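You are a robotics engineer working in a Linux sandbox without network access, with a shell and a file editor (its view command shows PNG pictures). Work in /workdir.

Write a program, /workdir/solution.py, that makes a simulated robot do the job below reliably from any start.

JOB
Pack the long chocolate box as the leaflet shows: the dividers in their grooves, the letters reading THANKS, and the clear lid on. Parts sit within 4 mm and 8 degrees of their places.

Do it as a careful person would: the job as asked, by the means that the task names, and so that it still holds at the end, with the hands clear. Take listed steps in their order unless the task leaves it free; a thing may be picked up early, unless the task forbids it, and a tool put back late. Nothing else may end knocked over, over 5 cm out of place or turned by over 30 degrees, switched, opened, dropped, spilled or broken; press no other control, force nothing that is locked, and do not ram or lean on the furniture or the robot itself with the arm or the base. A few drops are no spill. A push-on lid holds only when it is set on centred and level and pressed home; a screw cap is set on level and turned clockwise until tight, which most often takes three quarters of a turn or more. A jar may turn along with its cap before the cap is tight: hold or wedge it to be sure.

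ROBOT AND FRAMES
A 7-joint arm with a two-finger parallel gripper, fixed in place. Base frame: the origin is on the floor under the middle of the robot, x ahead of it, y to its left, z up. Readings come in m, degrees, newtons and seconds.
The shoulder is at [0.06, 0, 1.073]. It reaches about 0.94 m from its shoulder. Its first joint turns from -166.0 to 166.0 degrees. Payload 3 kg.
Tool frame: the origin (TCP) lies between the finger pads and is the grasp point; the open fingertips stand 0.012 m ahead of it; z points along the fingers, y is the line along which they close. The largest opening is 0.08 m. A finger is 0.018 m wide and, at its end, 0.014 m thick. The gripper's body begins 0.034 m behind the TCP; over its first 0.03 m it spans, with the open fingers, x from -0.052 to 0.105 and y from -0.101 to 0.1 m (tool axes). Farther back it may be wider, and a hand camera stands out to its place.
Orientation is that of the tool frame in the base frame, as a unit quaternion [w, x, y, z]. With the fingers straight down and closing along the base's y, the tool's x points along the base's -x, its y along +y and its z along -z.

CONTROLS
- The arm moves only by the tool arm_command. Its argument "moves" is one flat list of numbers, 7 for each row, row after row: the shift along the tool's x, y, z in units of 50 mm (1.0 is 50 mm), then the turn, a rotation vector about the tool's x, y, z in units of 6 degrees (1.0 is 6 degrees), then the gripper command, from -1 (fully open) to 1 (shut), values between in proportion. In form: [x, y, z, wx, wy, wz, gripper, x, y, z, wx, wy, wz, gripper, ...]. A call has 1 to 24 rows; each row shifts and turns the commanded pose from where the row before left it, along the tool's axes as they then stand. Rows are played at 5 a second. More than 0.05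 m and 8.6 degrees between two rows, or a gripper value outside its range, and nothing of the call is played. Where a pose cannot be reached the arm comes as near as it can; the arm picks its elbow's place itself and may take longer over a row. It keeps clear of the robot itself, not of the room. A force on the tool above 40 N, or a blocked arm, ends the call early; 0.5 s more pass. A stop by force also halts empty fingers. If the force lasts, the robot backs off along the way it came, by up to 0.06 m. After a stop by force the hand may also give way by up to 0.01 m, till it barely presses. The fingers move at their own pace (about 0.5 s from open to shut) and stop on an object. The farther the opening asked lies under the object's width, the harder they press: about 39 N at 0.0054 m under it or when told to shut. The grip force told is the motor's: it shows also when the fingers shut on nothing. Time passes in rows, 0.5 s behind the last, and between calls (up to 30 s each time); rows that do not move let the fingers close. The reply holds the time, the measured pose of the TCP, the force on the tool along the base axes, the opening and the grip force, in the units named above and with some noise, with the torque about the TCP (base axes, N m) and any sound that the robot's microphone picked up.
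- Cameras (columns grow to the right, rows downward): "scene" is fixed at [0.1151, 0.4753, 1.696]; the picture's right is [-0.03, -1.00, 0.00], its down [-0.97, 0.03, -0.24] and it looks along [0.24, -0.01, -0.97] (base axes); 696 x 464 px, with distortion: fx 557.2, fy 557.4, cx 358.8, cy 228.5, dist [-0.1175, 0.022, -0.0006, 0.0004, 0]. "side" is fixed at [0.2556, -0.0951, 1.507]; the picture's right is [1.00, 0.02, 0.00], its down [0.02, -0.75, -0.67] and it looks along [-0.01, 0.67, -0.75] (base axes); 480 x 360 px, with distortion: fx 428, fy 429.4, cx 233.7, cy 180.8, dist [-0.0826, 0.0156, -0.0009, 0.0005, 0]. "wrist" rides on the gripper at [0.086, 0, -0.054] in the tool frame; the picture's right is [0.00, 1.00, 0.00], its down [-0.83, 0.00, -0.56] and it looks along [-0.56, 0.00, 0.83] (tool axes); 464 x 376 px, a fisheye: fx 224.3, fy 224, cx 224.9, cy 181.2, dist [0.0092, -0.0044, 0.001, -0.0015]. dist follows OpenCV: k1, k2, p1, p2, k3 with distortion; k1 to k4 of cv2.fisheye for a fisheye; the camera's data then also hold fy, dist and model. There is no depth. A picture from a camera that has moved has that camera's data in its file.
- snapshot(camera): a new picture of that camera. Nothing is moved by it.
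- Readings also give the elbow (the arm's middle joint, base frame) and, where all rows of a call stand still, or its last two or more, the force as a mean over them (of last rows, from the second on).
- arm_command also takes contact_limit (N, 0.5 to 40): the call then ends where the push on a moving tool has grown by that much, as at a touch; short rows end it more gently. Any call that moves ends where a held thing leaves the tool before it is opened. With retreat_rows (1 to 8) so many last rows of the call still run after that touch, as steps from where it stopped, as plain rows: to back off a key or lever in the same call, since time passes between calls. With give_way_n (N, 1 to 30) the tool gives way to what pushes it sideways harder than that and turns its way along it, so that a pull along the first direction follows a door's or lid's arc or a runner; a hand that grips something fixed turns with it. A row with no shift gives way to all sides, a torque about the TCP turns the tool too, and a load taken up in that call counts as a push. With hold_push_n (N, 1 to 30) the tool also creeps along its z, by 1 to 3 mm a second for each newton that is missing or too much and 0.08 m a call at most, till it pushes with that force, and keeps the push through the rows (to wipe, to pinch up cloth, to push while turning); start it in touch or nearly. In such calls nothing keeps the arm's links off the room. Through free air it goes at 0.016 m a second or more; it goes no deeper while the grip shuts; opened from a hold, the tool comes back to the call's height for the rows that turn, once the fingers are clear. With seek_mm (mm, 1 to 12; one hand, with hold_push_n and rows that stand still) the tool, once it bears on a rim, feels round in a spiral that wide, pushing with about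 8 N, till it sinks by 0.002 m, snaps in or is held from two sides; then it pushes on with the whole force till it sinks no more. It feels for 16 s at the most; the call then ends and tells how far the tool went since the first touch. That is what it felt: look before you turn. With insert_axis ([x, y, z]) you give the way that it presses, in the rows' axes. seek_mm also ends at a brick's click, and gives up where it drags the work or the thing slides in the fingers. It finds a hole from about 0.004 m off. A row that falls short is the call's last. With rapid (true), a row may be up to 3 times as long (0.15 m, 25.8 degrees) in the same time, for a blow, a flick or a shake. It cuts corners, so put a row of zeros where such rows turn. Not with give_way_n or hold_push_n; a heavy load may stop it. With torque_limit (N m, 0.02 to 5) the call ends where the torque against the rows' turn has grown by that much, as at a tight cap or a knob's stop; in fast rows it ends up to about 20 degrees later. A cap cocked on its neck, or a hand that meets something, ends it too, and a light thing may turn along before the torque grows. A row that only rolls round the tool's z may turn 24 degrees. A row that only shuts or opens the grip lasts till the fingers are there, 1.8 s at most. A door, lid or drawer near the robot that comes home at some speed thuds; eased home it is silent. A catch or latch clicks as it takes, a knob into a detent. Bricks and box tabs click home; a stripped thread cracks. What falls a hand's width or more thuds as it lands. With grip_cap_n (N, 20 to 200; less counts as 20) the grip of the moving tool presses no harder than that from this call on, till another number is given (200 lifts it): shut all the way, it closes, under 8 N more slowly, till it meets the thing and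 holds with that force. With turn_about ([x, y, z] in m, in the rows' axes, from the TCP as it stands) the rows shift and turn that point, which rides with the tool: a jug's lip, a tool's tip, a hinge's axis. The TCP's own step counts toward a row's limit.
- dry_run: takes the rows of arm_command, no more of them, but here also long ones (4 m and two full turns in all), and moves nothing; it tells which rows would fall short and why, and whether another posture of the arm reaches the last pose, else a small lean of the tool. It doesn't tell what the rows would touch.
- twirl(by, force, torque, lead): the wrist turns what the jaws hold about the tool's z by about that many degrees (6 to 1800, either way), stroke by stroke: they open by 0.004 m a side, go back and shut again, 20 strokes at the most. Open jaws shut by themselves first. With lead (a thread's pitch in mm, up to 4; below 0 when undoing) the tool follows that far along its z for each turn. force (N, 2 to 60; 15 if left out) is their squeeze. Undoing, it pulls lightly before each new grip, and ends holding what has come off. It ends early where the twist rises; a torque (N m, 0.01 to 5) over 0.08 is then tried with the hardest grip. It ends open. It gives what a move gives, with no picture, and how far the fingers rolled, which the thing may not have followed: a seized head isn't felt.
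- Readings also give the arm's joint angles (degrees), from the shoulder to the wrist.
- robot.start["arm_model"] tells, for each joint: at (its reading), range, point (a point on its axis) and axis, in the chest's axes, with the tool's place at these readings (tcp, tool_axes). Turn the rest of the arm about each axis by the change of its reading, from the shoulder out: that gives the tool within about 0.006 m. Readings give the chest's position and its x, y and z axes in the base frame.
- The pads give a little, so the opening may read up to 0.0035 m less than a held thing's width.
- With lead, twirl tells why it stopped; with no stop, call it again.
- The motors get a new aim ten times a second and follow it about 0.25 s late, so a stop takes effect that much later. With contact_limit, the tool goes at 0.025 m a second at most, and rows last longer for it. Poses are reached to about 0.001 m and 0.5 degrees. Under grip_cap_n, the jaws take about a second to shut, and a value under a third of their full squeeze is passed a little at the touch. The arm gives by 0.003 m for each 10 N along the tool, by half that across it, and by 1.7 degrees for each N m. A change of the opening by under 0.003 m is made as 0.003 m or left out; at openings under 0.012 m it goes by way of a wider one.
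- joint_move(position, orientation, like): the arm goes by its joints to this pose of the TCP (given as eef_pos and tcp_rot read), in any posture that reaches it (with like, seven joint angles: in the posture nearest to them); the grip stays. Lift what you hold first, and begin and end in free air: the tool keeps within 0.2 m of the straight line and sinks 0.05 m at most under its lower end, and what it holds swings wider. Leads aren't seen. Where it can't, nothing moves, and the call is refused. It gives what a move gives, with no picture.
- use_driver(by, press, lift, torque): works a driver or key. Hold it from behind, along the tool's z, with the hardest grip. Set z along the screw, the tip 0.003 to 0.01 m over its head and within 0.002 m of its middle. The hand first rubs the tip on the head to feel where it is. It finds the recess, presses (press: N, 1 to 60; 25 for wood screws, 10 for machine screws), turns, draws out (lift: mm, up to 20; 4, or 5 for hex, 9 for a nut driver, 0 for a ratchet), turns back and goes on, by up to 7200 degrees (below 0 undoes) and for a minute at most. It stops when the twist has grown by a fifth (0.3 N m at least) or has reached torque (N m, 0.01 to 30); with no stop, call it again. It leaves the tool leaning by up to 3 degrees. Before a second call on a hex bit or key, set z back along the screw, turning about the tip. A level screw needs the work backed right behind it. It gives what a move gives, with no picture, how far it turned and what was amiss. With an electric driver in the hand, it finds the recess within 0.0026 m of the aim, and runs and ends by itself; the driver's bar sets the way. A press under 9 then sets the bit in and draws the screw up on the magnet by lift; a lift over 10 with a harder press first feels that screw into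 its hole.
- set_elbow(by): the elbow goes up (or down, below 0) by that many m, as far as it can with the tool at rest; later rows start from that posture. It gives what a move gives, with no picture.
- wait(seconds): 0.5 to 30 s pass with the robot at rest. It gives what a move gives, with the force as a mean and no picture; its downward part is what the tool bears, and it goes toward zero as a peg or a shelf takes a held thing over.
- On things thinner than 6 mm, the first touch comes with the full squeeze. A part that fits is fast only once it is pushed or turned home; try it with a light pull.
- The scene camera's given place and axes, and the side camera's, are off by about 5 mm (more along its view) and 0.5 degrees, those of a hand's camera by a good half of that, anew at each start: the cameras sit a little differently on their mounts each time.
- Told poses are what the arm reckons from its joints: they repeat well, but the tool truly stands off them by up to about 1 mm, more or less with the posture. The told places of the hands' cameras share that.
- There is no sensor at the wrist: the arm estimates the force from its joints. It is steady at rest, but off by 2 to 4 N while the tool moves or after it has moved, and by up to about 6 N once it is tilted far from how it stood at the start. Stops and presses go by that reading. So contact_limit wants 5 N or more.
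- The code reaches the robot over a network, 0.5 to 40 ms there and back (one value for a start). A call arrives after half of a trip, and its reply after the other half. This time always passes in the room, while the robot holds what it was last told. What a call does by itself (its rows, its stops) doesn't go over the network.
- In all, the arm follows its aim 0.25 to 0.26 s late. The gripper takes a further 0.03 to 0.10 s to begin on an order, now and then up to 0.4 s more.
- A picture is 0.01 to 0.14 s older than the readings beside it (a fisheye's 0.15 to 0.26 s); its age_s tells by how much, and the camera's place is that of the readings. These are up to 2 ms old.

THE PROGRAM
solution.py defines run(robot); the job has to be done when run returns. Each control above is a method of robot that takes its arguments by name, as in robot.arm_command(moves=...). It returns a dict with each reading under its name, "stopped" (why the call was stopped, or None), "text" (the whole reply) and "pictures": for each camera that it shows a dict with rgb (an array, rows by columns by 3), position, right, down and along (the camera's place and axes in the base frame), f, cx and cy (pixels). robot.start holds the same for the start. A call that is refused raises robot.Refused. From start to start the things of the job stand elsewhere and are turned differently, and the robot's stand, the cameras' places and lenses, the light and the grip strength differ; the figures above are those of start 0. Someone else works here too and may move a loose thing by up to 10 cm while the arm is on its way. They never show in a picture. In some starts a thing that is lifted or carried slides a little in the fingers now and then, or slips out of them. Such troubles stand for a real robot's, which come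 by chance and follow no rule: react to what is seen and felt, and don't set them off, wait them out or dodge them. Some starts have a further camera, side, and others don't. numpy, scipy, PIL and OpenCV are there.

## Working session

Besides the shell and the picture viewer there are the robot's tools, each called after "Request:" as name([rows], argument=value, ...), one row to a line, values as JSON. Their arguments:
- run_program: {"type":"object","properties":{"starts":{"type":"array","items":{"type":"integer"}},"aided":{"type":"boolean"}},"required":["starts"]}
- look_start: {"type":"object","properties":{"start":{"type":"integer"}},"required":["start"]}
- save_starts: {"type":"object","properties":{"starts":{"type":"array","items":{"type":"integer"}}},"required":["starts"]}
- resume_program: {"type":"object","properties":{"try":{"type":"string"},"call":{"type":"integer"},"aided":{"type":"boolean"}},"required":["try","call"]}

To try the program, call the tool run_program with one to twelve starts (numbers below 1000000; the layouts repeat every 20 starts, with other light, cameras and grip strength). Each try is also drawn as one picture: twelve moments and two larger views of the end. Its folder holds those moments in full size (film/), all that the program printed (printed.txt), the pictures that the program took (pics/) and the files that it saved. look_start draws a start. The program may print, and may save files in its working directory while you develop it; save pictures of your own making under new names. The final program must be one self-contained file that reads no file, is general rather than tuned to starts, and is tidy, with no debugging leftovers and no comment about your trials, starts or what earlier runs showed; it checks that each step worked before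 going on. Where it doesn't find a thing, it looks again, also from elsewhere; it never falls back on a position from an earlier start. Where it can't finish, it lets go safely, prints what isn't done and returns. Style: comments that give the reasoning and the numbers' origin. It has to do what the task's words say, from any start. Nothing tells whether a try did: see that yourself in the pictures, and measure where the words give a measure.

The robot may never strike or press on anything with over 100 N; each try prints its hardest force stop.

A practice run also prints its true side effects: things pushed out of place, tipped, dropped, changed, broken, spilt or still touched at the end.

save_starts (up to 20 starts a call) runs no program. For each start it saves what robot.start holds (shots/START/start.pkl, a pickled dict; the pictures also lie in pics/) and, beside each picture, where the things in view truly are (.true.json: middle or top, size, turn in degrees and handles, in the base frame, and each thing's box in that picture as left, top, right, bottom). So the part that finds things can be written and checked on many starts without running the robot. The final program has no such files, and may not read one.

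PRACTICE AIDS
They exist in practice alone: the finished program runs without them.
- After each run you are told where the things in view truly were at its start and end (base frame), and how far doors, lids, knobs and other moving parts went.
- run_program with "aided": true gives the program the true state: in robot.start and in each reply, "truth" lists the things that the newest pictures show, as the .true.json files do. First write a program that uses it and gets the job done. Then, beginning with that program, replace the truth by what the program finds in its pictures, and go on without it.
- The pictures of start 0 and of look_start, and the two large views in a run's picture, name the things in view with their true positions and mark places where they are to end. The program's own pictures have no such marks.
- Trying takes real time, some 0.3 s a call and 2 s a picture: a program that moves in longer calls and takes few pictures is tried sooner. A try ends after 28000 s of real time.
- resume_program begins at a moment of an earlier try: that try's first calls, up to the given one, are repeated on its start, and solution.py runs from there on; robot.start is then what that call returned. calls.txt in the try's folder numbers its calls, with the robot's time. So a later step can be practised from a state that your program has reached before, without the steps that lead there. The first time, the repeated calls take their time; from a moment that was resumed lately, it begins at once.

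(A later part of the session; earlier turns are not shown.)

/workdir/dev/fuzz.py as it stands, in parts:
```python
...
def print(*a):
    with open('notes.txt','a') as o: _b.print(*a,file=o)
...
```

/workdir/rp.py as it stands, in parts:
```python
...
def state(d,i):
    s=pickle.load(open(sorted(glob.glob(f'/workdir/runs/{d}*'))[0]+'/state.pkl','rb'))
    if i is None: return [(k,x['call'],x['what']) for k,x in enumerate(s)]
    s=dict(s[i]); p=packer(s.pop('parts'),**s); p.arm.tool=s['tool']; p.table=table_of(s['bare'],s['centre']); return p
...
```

```bash
cd /workdir && cat src/g_job.py
```

```text
# ------------------------------------------------------------------------------------ workplace

STEADY = (1.5, 1.5, 0.7, 0.3, 0.3, 0.6)     # how far a standing part seems to move from view to view


def groove(box, index):
    """Where a divider belongs: its length lies across the box."""
    return box @ flat((index - 2) * PITCH, 0, 90, FLOOR + CARD[2])


def slot(rack, index):
    return rack @ shift(0, (index - 2) * 36, 10 + CARD[2])


def cell(box, letter):
    return box @ shift((WORD.index(letter) - 2.5) * PITCH, 0, FLOOR + LETTER[2])


def lid_seat(box):
    """The lid goes over the walls and stands on the base."""
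    return box @ shift(z=FLOOR + LID[2])


def half_size(name):
    return dict(divider=CARD, lid=LID, box=WALLS, rack=PLATE).get(name, LETTER)


def both_ways(where):
    return [where, where @ turn(z=180)]


def nearest_way(where, like):
    """Of the two ways round of a symmetric part, the one that is turned most like a given pose."""
    return max(both_ways(where), key=lambda way: way[:3, 0] @ like[:3, 0])


def hover(tool):
    return raised(tool, max(CARRY_HEIGHT + 3 - tool[2, 3], 20))


class Parts(dict):
    """The poses of the things on the table, by name."""

    def __missing__(self, name):
        raise Missing(name)


class Workplace:
    """What is known of the things on the table, and the ways to find out more."""

    def __init__(self, robot):
        self.robot, self.arm, self.mount, self.parts = robot, Arm(robot), MOUNT, Parts()
        self.grooves, self.cells, self.slots = set(), set(), set(range(5))      # those that are filled
        self.held = self.grip = None        # the name of the held part, and its pose in the tool frame
        self.table = None
        self.alarms = []                    # each letter that was not found close up, and where
        # The fixed camera is aimed at the middle of the work.
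        scene = robot.start['pictures']['scene']
        eye = np.multiply(scene['position'], 1000) - (0, 0, TABLE_HEIGHT)
        self.centre = (eye - np.multiply(scene['along'], eye[2] / scene['along'][2]))[:2]

    def blocks(self, *names):
        blocks = []
        for name in names:
            where = self.parts.get(name)
            if where is None:
                continue
            if name == 'leaflet':
                blocks += LEAFLET.at(where)
            elif name == 'box':
                blocks += BOX.at(where) + [Block(-CARD, CARD, groove(where, i)) for i in self.grooves]
                blocks += [Block(-LETTER, LETTER, cell(where, letter)) for letter in self.cells]
            elif name == 'rack':
                blocks += RACK.at(where) + [Block(-CARD, CARD, slot(where, i)) for i in self.slots]
            elif name not in WORD:
                blocks.append(Block(-half_size(name), half_size(name), where))
            else:                   # a loose letter, however it may be turned or propped up
                blocks.append(centred(19, 19, 0, max(35, where[2, 3] + 18), flat(*where[:2, 3], 0)))
        return blocks

    def others(self, *names):
        return self.blocks(*(name for name in self.parts if name not in names))

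    def around(self, *worked):
        return Surroundings(self.others('leaflet', *worked), self.blocks('leaflet'), self.blocks(*worked), self.table)

    def held_block(self):
        return self.held and Block(-half_size(self.held), half_size(self.held), self.grip)

    def feasible(self, tool, opening, *worked):
        """Whether the hand can come down to this pose from above."""
        if not (in_reach(tool) and in_reach(hover(tool))):
            return False
        around = self.around(*worked)
        return around.clear(tool, opening) and around.clear(hover(tool), opening)

    def free(self, tool):
        return in_reach(tool) and self.around().clear(tool, self.arm.opening, self.held_block())

    def untwist(self):
        """A move by the joints may sink by 50 mm, so the hand first rises, as far as there is room."""
        here = self.arm.tool
        for height in (CARRY_HEIGHT + 50, CARRY_HEIGHT + 25, CARRY_HEIGHT):
            tool = raised(here, height - here[2, 3])
            if height > here[2, 3] and self.free(tool) and self.arm.accepts([tool]):
                self.arm.move(tool, stride=15)
                break
        self.arm.untwist()

    def go(self, tools):
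        """Go to the first of these poses that there is a free way to."""
        for tool in filter(self.free, tools):
            for again in (False, True):     # the wrist may flip on the way
                if self.arm.twisted:
                    self.untwist()
                way = self.arm.way_to(tool, self.around(), self.held_block())
                if not way:
                    break
                self.arm.move(*way)
                if again or not self.arm.twisted:
                    return
        raise NoWay('there is no free way')

    def look(self):
        picture = self.robot.snapshot(camera='wrist')['pictures']['wrist']
        view = View(picture, self.arm.width, self.mount, 1)
        view.balance(table_gain(view, view.tool[:2, 3]))
        if self.held and self.held != 'lid':
            view.hand.append(self.held_block().moved(view.tool).grown(1))
        return view

    def look_from(self, tools):
        self.go(tools)
        return self.look()

    def look_over(self, tool, aside=0):
        """Look at a place with the hand turned as it is to work there. Where there is room, the
        hand stands back, so that the camera looks steeply down and a held part hides nothing."""
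        frame = levelled(hover(tool))
        return self.look_from(frame @ shift(-back, side, up) @ inv(frame) @ hover(tool) for side in (aside, 0)
                              for back, up in ((50, 0), (25, 0), (25, 25), (0, 0), (-25, 25)))

    def viewpoints(self, point, reach, pitches, spins):
        """Poses from which the camera has a point in the middle of its picture, that far away."""
        return [flat(*point[:2], azimuth(point) + spin, point[2]) @ DOWN @ turn(y=pitch)
                @ shift(*-MOUNT[:3, 3] - reach * MOUNT[:3, 2]) for pitch in pitches for spin in spins]

    def survey(self, wide=False):
        """Find everything from high up."""
        safe = CARRY_HEIGHT if 'leaflet' in self.parts else ABOVE_ALL
        self.arm.move(raised(self.arm.tool, max(safe - self.arm.tool[2, 3], 0)))
        towards = azimuth(self.centre)
        radius = np.clip(np.linalg.norm(self.centre - SHOULDER[:2]) - 30, 380, 600)
        spots = [(170, 0), (0, 0), (-170, 0)] + wide * [(-330, 60), (-110, 120), (110, 120), (330, 60)]
        views = [self.look_from(from_polar(radius - back - more, towards + swing, ABOVE_ALL, 180 - swing, 15, 0)
                                for more in (0, 60)) for aside, back in spots for swing in [np.degrees(aside / radius)]]
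        if self.mount is MOUNT:
            self.calibrate(views)
        chart = self.chart_of(views)
        for name in ('box', 'rack', 'lid', *WORD):
            if name != self.held and name not in self.cells:
                self.find(name, chart)

    def chart_of(self, views):
        """The chart of the whole table. The hand mustn't come down before the leaflet is known."""
        chart = Chart(views, self.centre)
        leaflet = find_leaflet(chart)
        self.parts['leaflet'] = self.parts['leaflet'] if leaflet is None else leaflet
        chart.hide(self.blocks('leaflet')[:1])
        self.table = Table(chart)
        return chart

    def find(self, name, chart):
        """Look a part up on a chart; returns whether it is there."""
        taken = np.zeros(chart.xy.shape[:2], bool)
        for other, x, y in (('box', 122, 38), ('rack', 38, 98)):
            if name not in (other, 'box') and other in self.parts:
                taken |= chart.covered(self.parts[other], x, y)
        if name == 'S' and 'lid' in self.parts:     # from afar, the ribbon blurs to its colour
            taken |= chart.covered(self.parts['lid'], 18, 36)
        if name in WORD:
            return self.find_letter(name, chart, taken)
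        finder = dict(box=find_box, rack=find_rack, lid=find_lid)[name]
        where = finder(chart, taken | (self.table.overhang(chart.xy) > 60))
        if where is not None:
            where[2, 3] = LID[2] * (name == 'lid')      # from afar, heights are off by some mm
            # The slots and cells keep their numbers; at first, the word is to read from the side
            # that the leaflet is read from.
            self.parts[name] = nearest_way(where, self.parts.get(name, self.parts['leaflet']))
        return where is not None

    def find_letter(self, letter, chart, taken):
        """On the table or, after a fall, on the box or the rack. A place that has been a false alarm
        is only tried again when there is no better one."""
        def alarms(place):
            return sum(name == letter and distance(place, other) < 25 for name, other in self.alarms)

        on_table = self.table.overhang(chart.xy) < 15
        places = [flat(*spot, 0, 15) for spot in letter_patches(chart, letter, on_table & ~taken)]
        for view in chart.views:
            view.be_picky(letter)
        places += [flat(*spot, 0, 27) for spot in letter_patches(chart, letter, taken)]
        if places:
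            self.parts[letter] = min(places, key=alarms)
        return any(not alarms(place) for place in places)

    def aloft(self, where):
        """Whether a letter lies on the box or the rack."""
        return min(block.gap((*where[:2, 3], 3)) for block in self.blocks('box', 'rack')) < 8

    def search(self, name):
        """Look for a part around where it was, and failing that on the whole table."""
        if name in self.parts and self.mount is not MOUNT:
            point = self.parts[name][:3, 3]
            with suppress(NoWay):
                views = [self.look_from(self.viewpoints(point, 270, (15, 0, 35), spins))
                         for spins in ((210, 180, 250, 290), (150, 180, 110))]
                chart = Chart(views, point[:2])
                chart.hide(self.blocks('leaflet')[:1])
                if self.find(name, chart):
                    return
        self.survey(wide=True)

    def calibrate(self, views):
        """Find the camera's true place on the hand: seen with the hand turned and tipped in
        different ways, the box has to stay where it is."""
        self.find('box', self.chart_of(views))
        box, views = self.parts['box'], list(views)
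        for reach, pitches, spins in ((230, (25, 12, 0), (180, 200, 160)), (190, (0, 25), (110, 130, 150)),
                                      (190, (0, 25), (200, 180, 220)), (190, (25, 0), (290, 260, 230))):
            with suppress(NoWay):
                views.append(self.look_from(self.viewpoints(box[:3, 3], reach, pitches, spins)))
        for _ in range(3):      # with a better mount, a view that was fitted to the wrong edges comes right
            fits = [fit_lengthwise(BOX, view, box, (4, 4, 3, 0.5, 0.5, 1), self.blocks('leaflet')) for view in views]
            good = [(view, where) for view, (where, share) in zip(views, fits) if share > 0.55]
            if len(good) < 5:
                raise Missing('box')
            mount, box = fit_mount(BOX, *zip(*good), flat(*box[:2, 3], heading_of(box)))
            for view in views:
                view.mount = mount
        self.mount, self.parts['box'] = mount, box

    def refit(self, name, view):
        """Measure the box, the rack or the lid again; it has to be about where it was."""
        last, others = self.parts[name], self.others(name, 'lid')
        if name == 'lid':
            where, share = fit_lid(view, flat(*last[:2, 3], heading_of(last), LID[2]), (2, 3, 0.7, 0.3, 0.3, 2), others)
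        else:                   # what it holds hides some of its edges, and goes along with it
            model = copy.copy(BOX if name == 'box' else RACK)
            model.blocks = [block.moved(inv(last)) for block in self.blocks(name)]
            where, share = fit_lengthwise(model, view, flat(*last[:2, 3], heading_of(last)), STEADY, others)
        if share < 0.58:
            raise Missing(name)
        self.parts[name] = levelled(where)
        return self.parts[name]

    def close_views(self, near):
        """Pictures of a spot from some 140 mm, from one side and the other."""
        # The camera's places; the second lot serves where the leaflet leaves little room.
        lots = ([(35, 55), (35, -55), (100, 50), (100, -50), (15, 0)],
                [(60, 110), (60, -110), (150, 0), (130, 100), (130, -100)])
        spins = np.clip(polar(self.arm.tool)[3], 130, 330), 180, 230, 130, 280, 350
        for spots, pitch, spin in product(lots, (0, 15, 30, -15), spins):
            frame, lean = flat(*near[:2], azimuth(near) + spin, 90), DOWN @ turn(y=pitch)
            ahead = apply(lean, MOUNT[:3, 3])[0]
            tools = list(filter(self.free, (frame @ shift(x - ahead, y) @ lean for x, y in spots)))
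            for tool in tools if len(tools) > 1 else ():
                with suppress(NoWay):
                    yield self.look_from([tool])

    def measure_letter(self, letter):
        """A loose letter's full pose, from two views or more, and whether its strokes were seen.
        On the box or the rack it is partly hidden, so more views and fewer edges are asked for."""
        near, aloft, silhouettes = self.parts[letter][:3, 3], self.aloft(self.parts[letter]), []
        blocks = self.blocks('box', 'rack', 'leaflet')
        for count, view in enumerate(islice(self.close_views(near), 7)):
            if aloft:
                view.be_picky(letter)
            silhouette = Silhouette(view, letter, near, blocks)
            if silhouette.found:
                silhouettes.append(silhouette)
                near = silhouette.at_height(27 if aloft else 15)
                if len(silhouettes) > 1 + aloft:
                    where, read, share = letter_pose(letter, silhouettes, near, blocks)
                    if share > 0.55 - 0.1 * aloft and (read or count > 3):
                        self.parts[letter] = grounded(where, (FLOOR,) if self.aloft(where) else (0, BOARD))
                        return self.parts[letter], read
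            elif count > 1 and not silhouettes:
                break
        self.alarms.append((letter, self.parts[letter]))
        raise Missing(letter)

    def clues_in(self, views):
        """The box's base, the known dividers, the H and the leaflet's picture are golden themselves."""
        box, rack = self.blocks('box'), self.blocks('rack')
        walls, wood = box[1:len(BOX.blocks)], rack[:len(RACK.blocks)]
        golden = [block for block in box + rack if block not in walls + wood]
        golden += self.blocks('H') + self.blocks('leaflet')[:1]
        return [Clues(view, walls + wood + self.blocks(*'TANKS'), golden) for view in views]

    def empty_seats(self):
        """The grooves and slots without a divider: the set that each would join, its index and its pose."""
        return [(filled, index, place_in(self.parts[name], index))
                for filled, place_in, name in ((self.grooves, groove, 'box'), (self.slots, slot, 'rack'))
                for index in range(5) if index not in filled]

    def divider_near(self, near):
        """The likeliest pose of a stray divider around a spot, and its score."""
        views = list(islice(self.close_views(near), 4))
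        if not views:
            return pose(near), 0
        for name in ('box', 'rack'):        # fishing for it may have moved them
            if self.blocks(name)[0].gap(near) < 60:
                with suppress(Missing):
                    self.refit(name, views[0])
        clues, box = self.clues_in(views), self.parts['box']
        relief = Relief(self.others('divider', 'leaflet'), near)
        loose = list(relief.settle(improve(clues, loose_guesses(near, relief))))
        lots = [lot for _, _, place in self.empty_seats() for lot in seat_guesses(place)]
        return best_of(loose + improve(clues, [*lots, *floor_guesses(box)]))

    def measure_divider(self, origin):
        """The pose of the one that fell. It is looked for where it was lost, and then around there,
        first towards where it came from. Chance scores up to 0.19, but so may one deep in the box."""
        last, finds = self.parts['divider'][:3, 3], []
        ring = last + np.pad(115 * COMPASS[::4], ((0, 0), (0, 1)))
        for near in (last, *sorted(ring, key=lambda spot: distance(pose(spot), origin))):
            card, score = self.divider_near(near)
            if score > 0.16 and np.linalg.norm((card[:3, 3] - near)[:2]) > 35:      # it shows best from right over it
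                card, score = self.divider_near(card[:3, 3])
            finds.append((card, score))
            if score > 0.2:
                break
        card, score = best_of(finds)
        if score < 0.1:
            raise Trouble('the fallen divider is not to be seen')
        self.parts['divider'] = card
        return card

    def measure_lid(self):
        """The lid's full pose, however it has fallen."""
        near = self.parts['lid'][:3, 3]
        clues = [LidClues(view) for view in islice(self.close_views(near), 4)]
        lid, score = best_of(improve(clues, lid_guesses(clues, near))) if clues else (None, 0)
        if score < 0.1:         # its ribbon alone gives 0.2, other violet things about 0
            raise Missing('lid')
        self.parts['lid'] = lid
        return lid
```

```bash
cd /workdir && sed -n 276,490p src/h_pack.py
```

```text
    def take_out(self, name, place):
        """Take the last part out again, as it was let go. The step then has to begin anew."""
        origin, self.parts[name] = self.origin, place
        hold = min((shift(z=2) @ way @ self.hold for way in both_ways(np.eye(4))),
                   key=lambda hold: effort(self.arm.tool, place @ hold))
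        self.go([hover(place @ hold)])
        self.pick(name, place, hold)
        self.origin = origin
        self.lift()
        raise Trouble(f'the {name} did not show in its place')

    # -- sliding

    def plan_slide(self, name, lots, opening, serves):
        """For the box, the rack or the lid: a hold from the first lot that has one, and the shortest
        free way over the table to a pose that serves."""
        self.survey()
        start, half = self.parts[name], self.blocks(name)[0].half
        vacated = self.table.chart.covered(start, half[0] + 15, half[1] + 15)
        others, shell = self.others(name), Block(-half, half).surface(10)
        lots = [[hold for hold in holds if self.feasible(start @ hold, opening, name)] for holds in lots]
        steps = [0, *(sign * size for size in (15, 22, 30, 45, 60, 80, 110, 150) for sign in (1, -1))]
        changes = sorted(product(steps, steps, (0, 12, -12, 24, -24)), key=lambda c: np.hypot(*c[:2]) + abs(c[2]))
        for holds, (x, y, angle) in product(lots, changes[1:]):
            # Fingers that stand beside a part can only push it ahead of them.
            holds = [hold for hold in holds
                     if abs(hold[1, 3]) < half[1] or -np.sign(hold[1, 3]) * y >= 2 * abs(x) + abs(angle)]
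            way = [start @ flat(share * x, share * y, share * angle) for share in (0.25, 0.5, 0.75, 1)]
            # It has to serve even if the part stays a little behind.
            if (holds and all(block.gap(apply(at, shell)).min() > 4 for at in way for block in others)
                    and serves(way[-2]) and serves(way[-1])
                    and all(self.table.bare_share(at, *half[:2], vacated) > 0.95 for at in way)):
                for hold in holds:
                    if all(self.feasible(at @ hold, opening, name) for at in way):
                        return hold, way
        raise Cramped(name)

    def draw(self, name, hold, goal):
        """Take the box or the rack and draw it over the table."""
        opening = span(name, hold) + 14
        self.arm.set_opening(opening)
        part = self.refit(name, self.look_over(self.parts[name] @ hold))
        self.pick(name, part, hold)
        try:
            self.arm.move(raised(flat(*goal[:2, 3], heading_of(goal), part[2, 3]) @ hold, 0.5), stride=4, touch=TOUCH)
        finally:
            self.parts[name] = levelled(self.arm.tool @ self.grip)
            self.release(opening)

    def can_fill(self, box):
        """Whether the hand can pack a box that stands there, from end to end."""
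        puts = [('divider', groove(box, index), CARD_HOLDS, 14) for index in (0, 4)]
        puts += [('letter', cell(box, letter), LETTER_HOLDS, 38) for letter in 'TS']
        puts += [('lid', lid_seat(box), LID_HOLDS, 62)]
        return all(any(self.can_put(kind, way, inv(hold), opening, *WORD) for hold in holds for way in both_ways(place))
                   for kind, place, holds, opening in puts)

    def make_room(self, name):
        """Draw the box back if someone has pushed it out of reach, or so near the rack or the lid
        that these can't be slid. They get 12 mm more each time; no slide needs more than 60."""
        def gap(box):
            return self.blocks(name)[0].gap(BOX.at(box)[0].surface(10)).min() if name in ('rack', 'lid') else 99

        def serves(box):
            return gap(box) > min(gap(self.parts['box']) + 12, 60) and self.can_fill(box)

        if not serves(self.parts['box']):
            with suppress(Cramped):
                hold, way = self.plan_slide('box', [BOX_HOLDS], 58, serves)
                self.draw('box', hold, way[-1])

    def slide_lid(self):
        """Draw the lid away from the leaflet with the fingers behind its far side or, where there is
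        no room for them, on its top. From 3 mm off they come 5 mm nearer: the arm gives by the rest."""
        sides = list(product((0, -10, -17), (90, -90)))
        behind = [turn(z=spin) @ shift(-LID[1] - 12) @ from_above(LID[2], 12, pitch) for pitch, spin in sides]
        on_top = [turn(z=spin) @ from_above(LID[2], -3, pitch) for pitch, spin in sides[:4]]
        hold, way = self.plan_slide('lid', (behind, on_top), 50, lambda lid: self.plan_lid(lid) is not None)
        nearer = shift(y=-5 * np.sign(hold[1, 3])) if abs(hold[1, 3]) > LID[1] else shift(z=-5)
        self.arm.set_opening(50)
        lid = self.refit('lid', self.look_over(self.parts['lid'] @ hold))
        self.descend('lid', lid @ hold)
        way = [flat(*at[:2, 3], heading_of(at), lid[2, 3]) for at in way]
        self.arm.move(*(at @ nearer @ hold for at in (lid, *way)), way[-1] @ hold, stride=4)
        self.parts['lid'] = way[-1]
        self.lift()

    # -- dividers

    def plan_divider(self, rack, source, index):
        places = both_ways(groove(self.parts['box'], index))
        return self.plan_hold('divider', 'rack', slot(rack, source), CARD_HOLDS, (14, 14), places)

    def fetch_divider(self, index):
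        """Take the nearest divider; if it is too far off or under the leaflet, draw the rack nearer."""
        source = min(self.slots, key=lambda i: polar(slot(self.parts['rack'], i))[0])
        if self.plan_divider(self.parts['rack'], source, index) is None:
            hold, way = self.plan_slide('rack', [RACK_HOLDS], 74, lambda rack: all(
                self.plan_divider(rack, i, index) is not None for i in self.slots))
            self.rack_home = self.rack_home or (hold, self.parts['rack'])
            self.draw('rack', hold, way[-1])
        hold = self.plan_divider(self.parts['rack'], source, index)
        if hold is None:
            raise Trouble('no divider is in reach')
        self.arm.set_opening(14)
        rack = self.refit('rack', self.look_over(slot(self.parts['rack'], source) @ hold))
        self.pick('divider', slot(rack, source), hold)
        self.slots.remove(source)
        self.lift()

    def regrip_divider(self, index):
        """Let the divider drop onto its long edge on the table, between loosened fingers, and take
        it anew. That tells how deep it sits between them, and a picture tells the rest."""
        arm, places = self.arm, both_ways(groove(self.parts['box'], index))
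        hold = max(CARD_HOLDS, key=lambda hold: any(self.can_put('divider', place, inv(hold), 14) for place in places))
        self.grip = max((self.grip @ flip for flip in FLIPS), key=lambda grip: np.trace((grip @ hold)[:3, :3]))
        card = arm.tool @ self.grip
        heading = heading_of(card @ turn(z=90)) - 90 - azimuth(card[:3, 3])
        # From a corner it falls onto the long edge, as long as that rises by less than 56 degrees.
        drops = (flat(*spot, azimuth(spot) + heading + angle) @ turn(y=slope) for slope, spot, angle in product(
            (0, 20, -20, 40, -40), self.free_spots('divider', card[:2, 3]), (0, 40, -40, 80, -80)))
        drops = (raised(drop, 2 - apply(drop, SIGNS * CARD)[:, 2].min()) for drop in drops)
        stand = standing(self.lower(drop for drop in drops if self.feasible(drop @ inv(self.grip), 14)
                                    and self.feasible(standing(drop) @ hold, 14)))
        tumbled = abs(self.origin[2, 2]) < 0.9
        arm.set_opening(7)
        arm.move(stand @ hold, stride=3, touch=TOUCH)
        self.take('divider', stand, hold)
        arm.move(raised(arm.tool, 20), stride=15)
        if not self.check_grip(self.look(), x=6, z=0.3) and tumbled:
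            self.put_back()
            raise Trouble('the divider did not show between the fingers')

    def plan_by_faces(self, card):
        """For a fallen divider that stands or leans steeply: the upright pose that the closing fingers
        bring it to, the hold and their opening; or None."""
        lean = np.degrees(np.arctan2(card[2, 1], np.hypot(*card[:2, 1])))
        corners = apply(card, SIGNS * CARD * (1, 0, 1))
        foot = flat(*corners[corners[:, 2].argmin(), :2], heading_of(card @ turn(z=90)) - 90, corners[:, 2].min())
        upright = foot @ turn(x=-lean) @ inv(foot) @ card
        top = apply(upright, SIGNS * CARD)[:, 2].max()
        opening = 16 + 2 * (top - foot[2, 3]) * abs(card[2, 1])
        for depth, pitch, along, spin in product((13, 9, 6), (0, 15, -15, 30), (0, 10, -10), (0, 180)):
            tool = flat(*upright[:2, 3], heading_of(foot) + spin) @ shift(along) @ from_above(top, depth, pitch)
            if (abs(lean) < 40 and top - depth < corners[:, 2].max() - 4
                    and all(self.feasible(tool, width, 'divider') for width in (opening, 2))):
                return upright, inv(upright) @ tool, opening
        return None

    def edge_holds(self, card):
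        """The free holds from edge to edge, with a corner of the fingertips near the card's rim. With
        each comes a turn of the card's frame that has x between the fingers and z towards that rim."""
        for flip in [flip @ quarter for quarter in (turn(), turn(y=90)) for flip in FLIPS]:
            frame, rim = card @ flip, np.abs(flip[:3, 2]) @ CARD
            hinge, rise = frame[:3, 0], frame[2, 2]
            if abs(hinge[2]) > 0.5 or rise < -0.15:
                continue
            ahead = np.cross(hinge, (0, 0, 1)) / np.hypot(*hinge[:2])
            axes = np.column_stack([ahead, hinge, np.cross(ahead, hinge)])
            width = 2 * np.abs(flip[:3, 0]) @ CARD
            pitches = (25, -15, 35, -22, 10, 2, -2)
            for pitch, inset in (*product(pitches, (8, 4)), *product(pitches, (15, 22))):
                # Where the card lies flat, the corner comes right down on what it lies on.
                for depth in (1.8,) if rise < 0.15 else (4, 1.8):
                    corner = raised(pose(apply(frame, (0, 0, rim - inset)), axes), -depth)
                    tool = corner @ DOWN @ turn(y=pitch) @ shift(9 * np.sign(pitch), 0, -12)
                    if all(self.feasible(raised(tool, 3), width + more, 'divider') for more in (12, 0)):
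                        yield flip, inv(card) @ tool
                        break

    def edge_moves(self, card, rests, by_sides=False):
        """The holds by its ends, or also by its long sides, that bring a divider to one of these
        resting poses; each with that pose."""
        holds = [(flip, hold) for flip, hold in self.edge_holds(card) if by_sides or abs(flip[0, 0]) > 0.5]
        for rest in rests:
            moves = ((hold, way @ inv(flip)) for way in both_ways(rest) for flip, hold in holds)
            yield from islice(((hold, goal) for hold, goal in moves
                               if tilt_of(goal @ hold @ DOWN) < 55 and self.feasible(goal @ hold, 50, 'divider')), 1)

    def leaning_rests(self, card):
        """Against the rack's plate, clear of its frames and at 27 degrees: a steeper divider slides off."""
        sides = [turn(z=side) @ shift(along, PLATE[0]) for side in (90, -90) for along in (18, -18, 54, -54)]
        for spot in sides + [turn(z=end) @ shift(0, PLATE[1]) for end in (0, 180)]:
            edge = raised(self.parts['rack'] @ spot, 2 * PLATE[2] + 1.5)
            if distance(edge, card) > 20 and self.table.bare_share(edge @ shift(y=22), 20, 8) > 0.7:
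                yield edge @ turn(x=63) @ shift(0, CARD[1], -8.5)

    def plan_by_edges(self, card):
        """This near the table the hand can tip by some 70 degrees: too little to stand a lying divider
        up at once. So it is first leaned on the rack, and before that, if need be, laid elsewhere.
        Returns the next hold and the pose to let go in, or None."""
        spots = [flat(*spot, azimuth(spot) + spin) for spot in self.free_spots('divider', card[:2, 3])
                 for spin in range(0, 360, 30)]
        upright = [raised(spot, CARD[2] + 0.5) for spot in spots]
        lying = [raised(spot, 6) @ turn(x=90) for spot in spots]
        leaning = [rest for rest in self.leaning_rests(card) if any(self.edge_moves(rest, upright))]
        detours = ((hold, goal) for hold, goal in islice(self.edge_moves(card, lying, by_sides=True), 30)
                   if any(self.edge_moves(raised(goal, -5), leaning)))
        return next(chain(self.edge_moves(card, upright), self.edge_moves(card, leaning), detours), None)

    def fetch_fallen_divider(self):
        """Unless it has fallen home. Only one that lies too flat to be taken by its faces is taken by its edges."""
        for _ in range(5):
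            self.arm.set_opening(80)
            card = self.measure_divider(self.origin)
            if self.tick_off(card):
                return
            plan = self.plan_by_faces(card)
            if plan:
                self.go_and_pick('divider', *plan)
                self.jolted = True
                return
            plan = self.plan_by_edges(card)
            if plan is None:
                raise Trouble('there is no way to take the fallen divider')
```

```bash
cd /workdir && python -c "
from rp import *
print(state('065_start281',None))
"; ./tr.sh 065_start281 165 215 | cut -c1-170; cat src/f_arm.py
```

```text
[(0, 0, ('survey',)), (1, 22, ('place_divider', 0)), (2, 46, ('place_divider', 1)), (3, 70, ('place_divider', 2)), (4, 94, ('place_divider', 3)), (5, 118, ('place_divider', 4)), (6, 142, ('place_letter', 'T')), (7, 172, ('place_letter', 'H')), (8, 314, ('place_letter', 'A')), (9, 343, ('place_letter', 'N')), (10, 372, ('place_letter', 'K')), (11, 401, ('place_letter', 'S')), (12, 482, ('place_letter', 'H')), (13, 554, ('place_letter', 'S'))]
165 pic37 snapshot insert 
166 pic37 insert rows=24 t=211.0 p=[0.313, 0.6126, 0.7634] f=[-0.6, -1.7, -0.6] w=0.0292 J5=[45, 49, 23, 99, -24, 36, -53] 
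167 pic37 insert rows=13 t=214.1 p=[0.3123, 0.6112, 0.7522] f=[-2.8, -0.7, 1.9] w=0.0292 J5=[46, 50, 23, 99, -25, 35, -52] miss [-0.2 -0.2 -0.1 0.3 0.1 -0. ]
168 pic37 insert/release/set_opening rows=2 t=215.3 p=[0.3122, 0.6112, 0.7523] f=[-2.7, -0.6, 2.2] w=0.0382 J5=[46, 50, 23, 99, -25, 35, -52] 
169 pic37 insert/release/lift rows=4 t=216.6 p=[0.3121, 0.6114, 0.7952] f=[-0.5, 0.7, -1.9] w=0.0382 J5=[44, 45, 25, 101, -23, 38, -53] miss [-0.2 -0.1 -0.2 0. 0. 0. ]
171 pic37 shows/lo/go rows=3 t=217.7 p=[0.3023, 0.6719, 0.7951] f=[-1.3, -1.0, -0.7] w=0.0382 J5=[50, 53, 24, 86, -23, 45, -52] miss [-0.4 0.2 0.1 -0.1 0.1 -0.1]
172 pic38 snapshot shows/lo 
173 pic38 fetch_letter/set_opening rows=2 t=219.0 p=[0.3026, 0.6717, 0.7951] f=[-1.2, -1.0, -0.7] w=0.0799 J5=[50, 53, 24, 86, -23, 45, -52] 
175 pic38 fetch_letter/measure_letter/close_views/look_from/go rows=3 t=220.1 p=[0.3625, 0.6207, 0.8106] f=[-2.9, -1.4, -0.5] w=0.0799 J5=[46, 47, 21, 92, -22, 46, -46] m
176 pic39 snapshot fetch_letter/measure_letter/close_views/look_from 
178 pic39 fetch_letter/measure_letter/close_views/look_from/go rows=3 t=221.4 p=[0.4009, 0.5693, 0.8099] f=[-2.4, -0.4, -0.6] w=0.0799 J5=[40, 43, 21, 100, -21, 41, -50] 
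179 pic40 snapshot fetch_letter/measure_letter/close_views/look_from 
180 pic40 fetch_letter/take_letter/set_opening rows=2 t=225.3 p=[0.4006, 0.5695, 0.8098] f=[-2.4, -0.4, -0.5] w=0.041 J5=[40, 43, 21, 100, -21, 42, -50] 
182 pic40 fetch_letter/take_letter/lo/go rows=16 t=229.1 p=[0.4598, 0.6328, 0.7945] f=[-2.1, -0.5, -0.5] w=0.041 J5=[54, 57, 5, 72, -6, 52, 20] miss [0.6 0.1 0.5 0.1 0.1 
183 pic41 snapshot fetch_letter/take_letter/lo 
184 pic41 fetch_letter/take_letter/pick/descend rows=3 t=230.3 p=[0.4421, 0.6156, 0.7637] f=[-2.2, -1.2, -0.9] w=0.041 J5=[55, 55, 4, 80, -4, 44, 20] miss [ 0.4 0.4 0.3 -
185 pic41 fetch_letter/take_letter/pick/descend rows=6 t=231.6 p=[0.4432, 0.6163, 0.7574] f=[-2.4, -2.0, 0.7] w=0.041 J5=[55, 56, 4, 79, -4, 44, 20] stopped in row 4 TOUC
186 pic41 fetch_letter/take_letter/pick/descend/lift rows=4 t=232.9 p=[0.4432, 0.6162, 0.7947] f=[-1.9, -1.3, -2.2] w=0.041 J5=[55, 52, 4, 81, -4, 47, 20] miss [ 0.1 -0.1
187 pic41 fetch_letter/set_opening rows=2 t=234.1 p=[0.4432, 0.6162, 0.7947] f=[-1.9, -0.8, -2.2] w=0.0799 J5=[55, 52, 4, 81, -4, 47, 19] 
189 pic41 fetch_letter/measure_letter/close_views/look_from/go rows=3 t=235.3 p=[0.5151, 0.6085, 0.8101] f=[-2.6, 0.4, 0.0] w=0.0799 J5=[51, 58, 4, 68, -4, 55, 14] miss [
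190 pic42 snapshot fetch_letter/measure_letter/close_views/look_from 
192 pic42 fetch_letter/measure_letter/close_views/look_from/go rows=3 t=236.7 p=[0.4629, 0.5698, 0.8102] f=[0.5, 0.6, -1.3] w=0.0799 J5=[51, 46, 4, 90, -4, 44, 16] miss [
193 pic43 snapshot fetch_letter/measure_letter/close_views/look_from 
194 pic43 fetch_letter/take_letter/set_opening rows=2 t=240.2 p=[0.463, 0.5698, 0.8098] f=[-0.1, 0.4, -1.3] w=0.0425 J5=[51, 46, 4, 90, -4, 44, 16] 
196 pic43 fetch_letter/take_letter/lo/go rows=3 t=241.4 p=[0.4596, 0.6311, 0.7944] f=[-4.0, -2.3, 0.5] w=0.0425 J5=[55, 57, 4, 72, -5, 51, 20] miss [-0. 0.8 0.6 0.4 0.2 0
197 pic44 snapshot fetch_letter/take_letter/lo 
198 pic44 fetch_letter/take_letter/pick/descend rows=3 t=242.6 p=[0.4402, 0.6148, 0.7672] f=[-1.6, -2.1, 1.1] w=0.0425 J5=[55, 54, 4, 81, -5, 44, 20] miss [ 0.1 0.3 -0.2 
199 pic44 fetch_letter/take_letter/pick/descend rows=6 t=244.0 p=[0.4406, 0.6151, 0.7573] f=[-1.9, 0.9, 1.1] w=0.0425 J5=[55, 56, 4, 80, -6, 43, 20] stopped in row 5 TOUC
200 pic44 fetch_letter/take_letter/pick/descend/lift rows=4 t=245.3 p=[0.4407, 0.6147, 0.7946] f=[-2.3, 0.6, 0.0] w=0.0425 J5=[55, 51, 4, 82, -5, 46, 20] miss [ 0.2 -0.4 
201 pic44 fetch_letter/set_opening rows=2 t=246.4 p=[0.4408, 0.6147, 0.7946] f=[-2.3, 0.4, -0.1] w=0.0799 J5=[55, 51, 4, 82, -5, 46, 20] 
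203 pic44 fetch_letter/measure_letter/close_views/look_from/go rows=3 t=248.4 p=[0.5146, 0.6064, 0.8095] f=[-1.5, -1.0, 0.9] w=0.0799 J5=[50, 57, 4, 68, -5, 54, 14] miss 
204 pic45 snapshot fetch_letter/measure_letter/close_views/look_from 
206 pic45 fetch_letter/measure_letter/close_views/look_from/go rows=3 t=249.7 p=[0.463, 0.5672, 0.8101] f=[-0.7, -0.6, -0.4] w=0.0799 J5=[50, 45, 5, 91, -5, 44, 16] miss 
207 pic46 snapshot fetch_letter/measure_letter/close_views/look_from 
208 pic46 fetch_letter/take_letter/set_opening rows=2 t=253.8 p=[0.464, 0.5672, 0.8102] f=[-3.2, -1.1, -1.0] w=0.0418 J5=[50, 45, 5, 91, -5, 44, 17] 
210 pic46 fetch_letter/take_letter/lo/go rows=3 t=254.9 p=[0.4603, 0.6303, 0.795] f=[-0.2, 1.0, 1.1] w=0.0418 J5=[54, 56, 5, 73, -5, 51, 21] miss [-0.3 -0.5 0. -0.1 0.1 0
211 pic47 snapshot fetch_letter/take_letter/lo 
212 pic47 fetch_letter/take_letter/pick/descend rows=3 t=256.1 p=[0.4402, 0.6145, 0.7674] f=[-1.2, -0.4, 0.4] w=0.0418 J5=[54, 55, 5, 81, -6, 44, 21] miss [-0.2 -0. -0.4 
213 pic47 fetch_letter/take_letter/pick/descend rows=6 t=257.6 p=[0.4404, 0.6145, 0.7577] f=[-0.1, -0.1, 1.8] w=0.0418 J5=[54, 56, 5, 80, -6, 44, 21] stopped in row 5 TOU
214 pic47 fetch_letter/take_letter/pick/descend/lift rows=4 t=258.9 p=[0.4401, 0.6143, 0.7946] f=[-3.0, 0.0, -0.9] w=0.0418 J5=[54, 51, 5, 82, -6, 46, 21] miss [ 0.4 0. 0
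215 pic47 fetch_letter/set_opening rows=2 t=260.0 p=[0.4403, 0.614, 0.7942] f=[-2.4, 1.6, 0.4] w=0.0799 J5=[54, 51, 5, 82, -6, 46, 21] 

# ------------------------------------------------------------------------------------------ arm

def polar(tool):
    """A tool pose as (radius, azimuth, height, spin, pitch, roll). The spin is the heading of the
    tool's x less the azimuth. The last joint can't go round: it leaves out spins of 25 to 80."""
    heading, pitch, roll = Rotation.from_matrix((tool @ DOWN)[:3, :3]).as_euler('ZYX', degrees=True)
    towards = azimuth(tool[:3, 3])
    return np.array([np.linalg.norm((tool[:3, 3] - SHOULDER)[:2]), towards, tool[2, 3],
                     (heading - towards - 52) % 360 + 52, -pitch, roll])


def from_polar(radius, towards, height, spin, pitch, roll):
    return flat(*SHOULDER[:2], towards) @ flat(radius, 0, spin, height) @ DOWN @ turn(y=pitch) @ turn(x=roll)


def polar_way(corners):
    """Poses from corner to corner, given as by polar(), in steps of some 60 mm or 20 degrees."""
    way = []
    for a, b in zip(np.array(corners), np.array(corners[1:])):
        units = np.abs(b - a) * (1 / 60, a[0] / 57.3 / 60, 1 / 120, 1 / 21, 1 / 15, 1 / 15)
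        count = int(np.ceil(np.linalg.norm(units) - 0.02))
        way += [from_polar(*(a + (b - a) * (i + 1) / count)) for i in range(count)]
    return way


def wrist_of(tool):
    """The wrist's centre: 207 mm behind the TCP and 88 mm off the tool's axis, on the robot's side."""
    behind = apply(tool, (0, 0, -207))
    inward = SHOULDER - behind
    inward -= tool[:3, 2] * (inward @ tool[:3, 2])
    return behind + 88 * inward / np.linalg.norm(inward)


def in_reach(tool):
    """A quick test, with the links of the arm's model: 327 and 393 mm. Folded, they put the wrist
    205 mm from the shoulder; the hand tips outward by 33 degrees past the forearm at the most."""
    radius, towards, _, spin, _, _ = polar(tool)
    wrist = wrist_of(tool) - SHOULDER
    span = np.linalg.norm(wrist)
    if not (205 < span < 712 and 85 < spin < 380):
        return False
    bend = np.arccos((393 ** 2 + span ** 2 - 327 ** 2) / (2 * 393 * span))
    forearm = 12 + np.degrees(bend - np.arcsin(wrist[2] / span))
    dip = np.degrees(np.arccos(tool[:3, 2] @ flat(0, 0, towards)[:3, 0]))
    # The hand has to stay 100 mm from the middle of the robot's base.
    return dip > forearm - 28 and (
        radius > 300 or np.linalg.norm(apply(tool, HAND)[:, :2] - SHOULDER[:2], axis=1).min() > 100)


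# What stands out behind the fingers: the body, the camera on its bracket, and the flange.
HAND = np.vstack([Block((-34, -101, -110), (34, 101, -34)).surface(12),
                  Block((-52, -45, -90), (105, 45, -34)).surface(12),
                  Block((-50, -50, -260), (50, 50, -110)).surface(35)])
# The wrist and the end of the forearm, around the wrist's centre: x points away from the robot.
FOREARM = Block((-200, -130, -60), (60, 130, 60)).surface(30)


@lru_cache(None)
def finger_points(opening):
    return np.vstack([block.surface(6) for block in hand_blocks(opening)[1:]])


class Surroundings:
    """What the hand has to keep clear of: low things, the tall leaflet, the parts being worked on,
    which only the fingers may come near, and whatever stands beside the table."""

    def __init__(self, low, tall, worked, table):
        self.low, self.tall, self.worked, self.table = low, tall, worked, table

    def clear(self, tool, opening, held=None):
        body, fingers = apply(tool, HAND), apply(tool, finger_points(opening))
        points = np.vstack([body, fingers] + ([held.moved(tool).surface(10)] if held else []))
        # Low down, the hand juts out over the edge by no more than it takes to get a letter there.
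        if self.table and self.table.overhang(points[points[:, 2] < 160]).max(initial=0) > 115:
            return False
        wrist = wrist_of(tool)
        forearm = apply(flat(*wrist[:2], azimuth(wrist), wrist[2]), FOREARM)
        # The leaflet is given more room than the rest, since it is only measured from afar.
        tests = ((self.low, points[points[:, 2] < 50], 2), (self.worked, body[body[:, 2] < 50], 2),
                 (self.tall, np.vstack([points, forearm]), 7))
        return fingers[:, 2].min() > 1 and body[:, 2].min() > 6 and all(
            block.gap(near).min(initial=99) > room for blocks, near, room in tests for block in blocks)


GRIP_FORCE = 20         # N, the gentlest grip there is: the parts are card, chocolate and thin plastic
TOUCH = 9               # N; less than 8 is mistaken for a contact when the arm changes direction
EMPTY = 0.7             # the opening of shut fingers reads 0.2, and 1.5 on a divider
CARRY_HEIGHT = 72       # of the TCP; what it holds then passes 12 mm over the tallest loose part
ABOVE_ALL = 310         # from this height on it passes over the 265 mm of the leaflet too


class Arm:
    """Moves the tool to poses. It ends some 0.5 mm off the commanded one; about half of such a miss
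    lasts and half is chance, so the next move takes out half of it."""

    def __init__(self, robot):
        self.robot, self.opening = robot, 80
        # It may begin with the upper arm turned aside or the last joint near a stop (-209, 119).
        joints = robot.start['joint angles']
        self.twisted = abs(joints[2]) > 15 or not -190 < joints[6] < 100
        self.read(robot.start)
        self.origin = self.tool         # where the next move is reckoned from

    def read(self, reply):
        w, x, y, z = reply['tcp_rot']
        self.tool = pose(np.multiply(reply['eef_pos'], 1000) - (0, 0, TABLE_HEIGHT),
                         Rotation.from_quat([x, y, z, w]).as_matrix())
        self.width = 1000 * reply['grip_width']
        roll, bend = reply['joint angles'][4:6]
        self.twisted |= abs(roll) > 110 and bend < -12      # the forearm rolled over, the wrist bent back

    def row(self, change):
        six = six_of(change)
        return [*six[:3] / 50, *six[3:] / 6, 1 - self.opening / 40]

    def play(self, rows, **limits):
        """Play rows; returns why the arm stopped short, or None."""
        for first in range(0, len(rows), 24):
            try:
                reply = self.robot.arm_command(moves=[float(x) for row in rows[first:first + 24] for x in row],
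                                               grip_cap_n=GRIP_FORCE, **limits)
            except self.robot.Refused as refusal:
                raise Trouble(f'the arm refused: {refusal}') from refusal
            self.read(reply)
            if reply['stopped']:
                self.origin = self.tool
                return reply['stopped']
        return None

    def move(self, *goals, stride=45, touch=None):
        """Go straight from goal to goal, by `stride` mm a row. With `touch` (N) the move ends at a
        contact, and then returns False."""
        rows, here = [], self.origin
        for goal in goals:
            start, six = here, six_of(inv(here) @ goal)
            count = int(max(np.linalg.norm(six[:3]) / stride, np.linalg.norm(six[3:]) / min(8, stride))) + 1
            for i in range(count):
                there = start @ step(six * (i + 1) / count)
                rows.append(self.row(inv(here) @ there))
                here = there
        stopped = self.play(rows + [self.row(np.eye(4))], **({'contact_limit': touch} if touch else {}))
        short = not stopped and distance(self.tool, here) > 8
        self.origin = self.tool if stopped or short else here @ step(six_of(inv(here) @ self.tool) / 2)
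        if 'left the tool' in (stopped or '') or self.opening == 0 and self.width < EMPTY:
            raise Slipped('the part slipped out of the fingers')
        if short or stopped and not (touch and 'as much as was asked' in stopped):
            self.twisted |= polar(here)[0] < 480        # this near, it is in its own way
            raise Trouble(f'the arm stopped: {stopped}' if stopped else 'the arm fell short')
        return not stopped

    def set_opening(self, opening):
        self.opening = min(opening, 80)
        self.play([self.row(np.eye(4))] * 2)

    def straighten(self):
        """Go by the joints to an upright pose with the elbow up, rising all the way to higher than
        the leaflet, and well short of the mast. Returns whether there was a way."""
        towards = float(np.clip(azimuth(self.tool[:3, 3]), -90, 90))
        for radius, height in product((350, 420), (380, 440)):
            goal = from_polar(radius, towards, height, 180, 0, 0)
            x, y, z, w = Rotation.from_matrix(goal[:3, :3]).as_quat()
            with suppress(self.robot.Refused):
                self.read(self.robot.joint_move(position=((goal[:3, 3] + (0, 0, TABLE_HEIGHT)) / 1000).tolist(),
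                                                orientation=[w, x, y, z], like=[towards, -30, 0, 150, 0, 60, 0]))
                self.origin = self.tool
                return True
        return False

    def unhook(self):
        """The forearm may begin on the far side of the mast on the robot's stand, which pictures
        show at 140 degrees and 850 mm high. The way out is to swing clear of it, stretch up and
        turn round over its top, slowly, since the room is not known there. Returns whether it did."""
        for behind, height in product((175, 170, 182), (550, 400)):
            way = polar_way([polar(self.tool), (400, behind, height, 120, 0, 0), (280, behind, 1000, 180, -80, 0),
                             (280, 60, 1000, 180, -80, 0), (400, 60, 400, 180, 0, 0)])
            if self.accepts(way):
                return self.move(*way, touch=2 * TOUCH)
        return False

    def untwist(self):
        """Rows leave the arm in an odd posture, such as a flipped wrist, in which it reaches little."""
        if not self.straighten() and self.unhook():
            self.straighten()
        self.twisted = False

    def accepts(self, way):
        """Whether the arm itself finds a way in reach, at up to 24 poses along it."""
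        goals = way[::-1][::len(way) // 24 + 1][::-1]
        rows = [self.row(inv(a) @ b) for a, b in zip([self.tool, *goals], goals)]
        try:
            return not self.robot.dry_run(moves=[float(x) for row in rows for x in row]).get('would fall short')
        except self.robot.Refused:
            return False

    def routes(self, goal, around, held=None):
        """Free ways to a pose, the lowest first. They swing round the shoulder, so that the last
        joint never has to pass its stop, and draw in towards the robot where the leaflet is near.
        The hand makes its large turns 340 mm or more from the shoulder, clear of the robot's body."""
        start, end = polar(self.tool), polar(goal)
        end[1] = start[1] + wrap(end[1] - start[1])
        turning = np.abs(end - start)[3:].max() > 30
        for height, inward in ((CARRY_HEIGHT, 0), (CARRY_HEIGHT, 50), (100, 0), (100, 100), (140, 50),
                               (140, 150), (220, 100), (330, 0)):
            corners = [start, start.copy(), start.copy(), end.copy(), end.copy(), end]
            for corner in corners[1:-1]:
                corner[2] = max(corner[2], height)
            for corner in corners[2:-2]:
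                corner[0] = max(corner[0] - inward, 340 if inward or turning else 0)
            way = polar_way(corners)
            if all(around.clear(tool, self.opening, held) for tool in way):
                yield way or [goal]

    def way_to(self, goal, around, held=None):
        return next(filter(self.accepts, self.routes(goal, around, held)), None)
```

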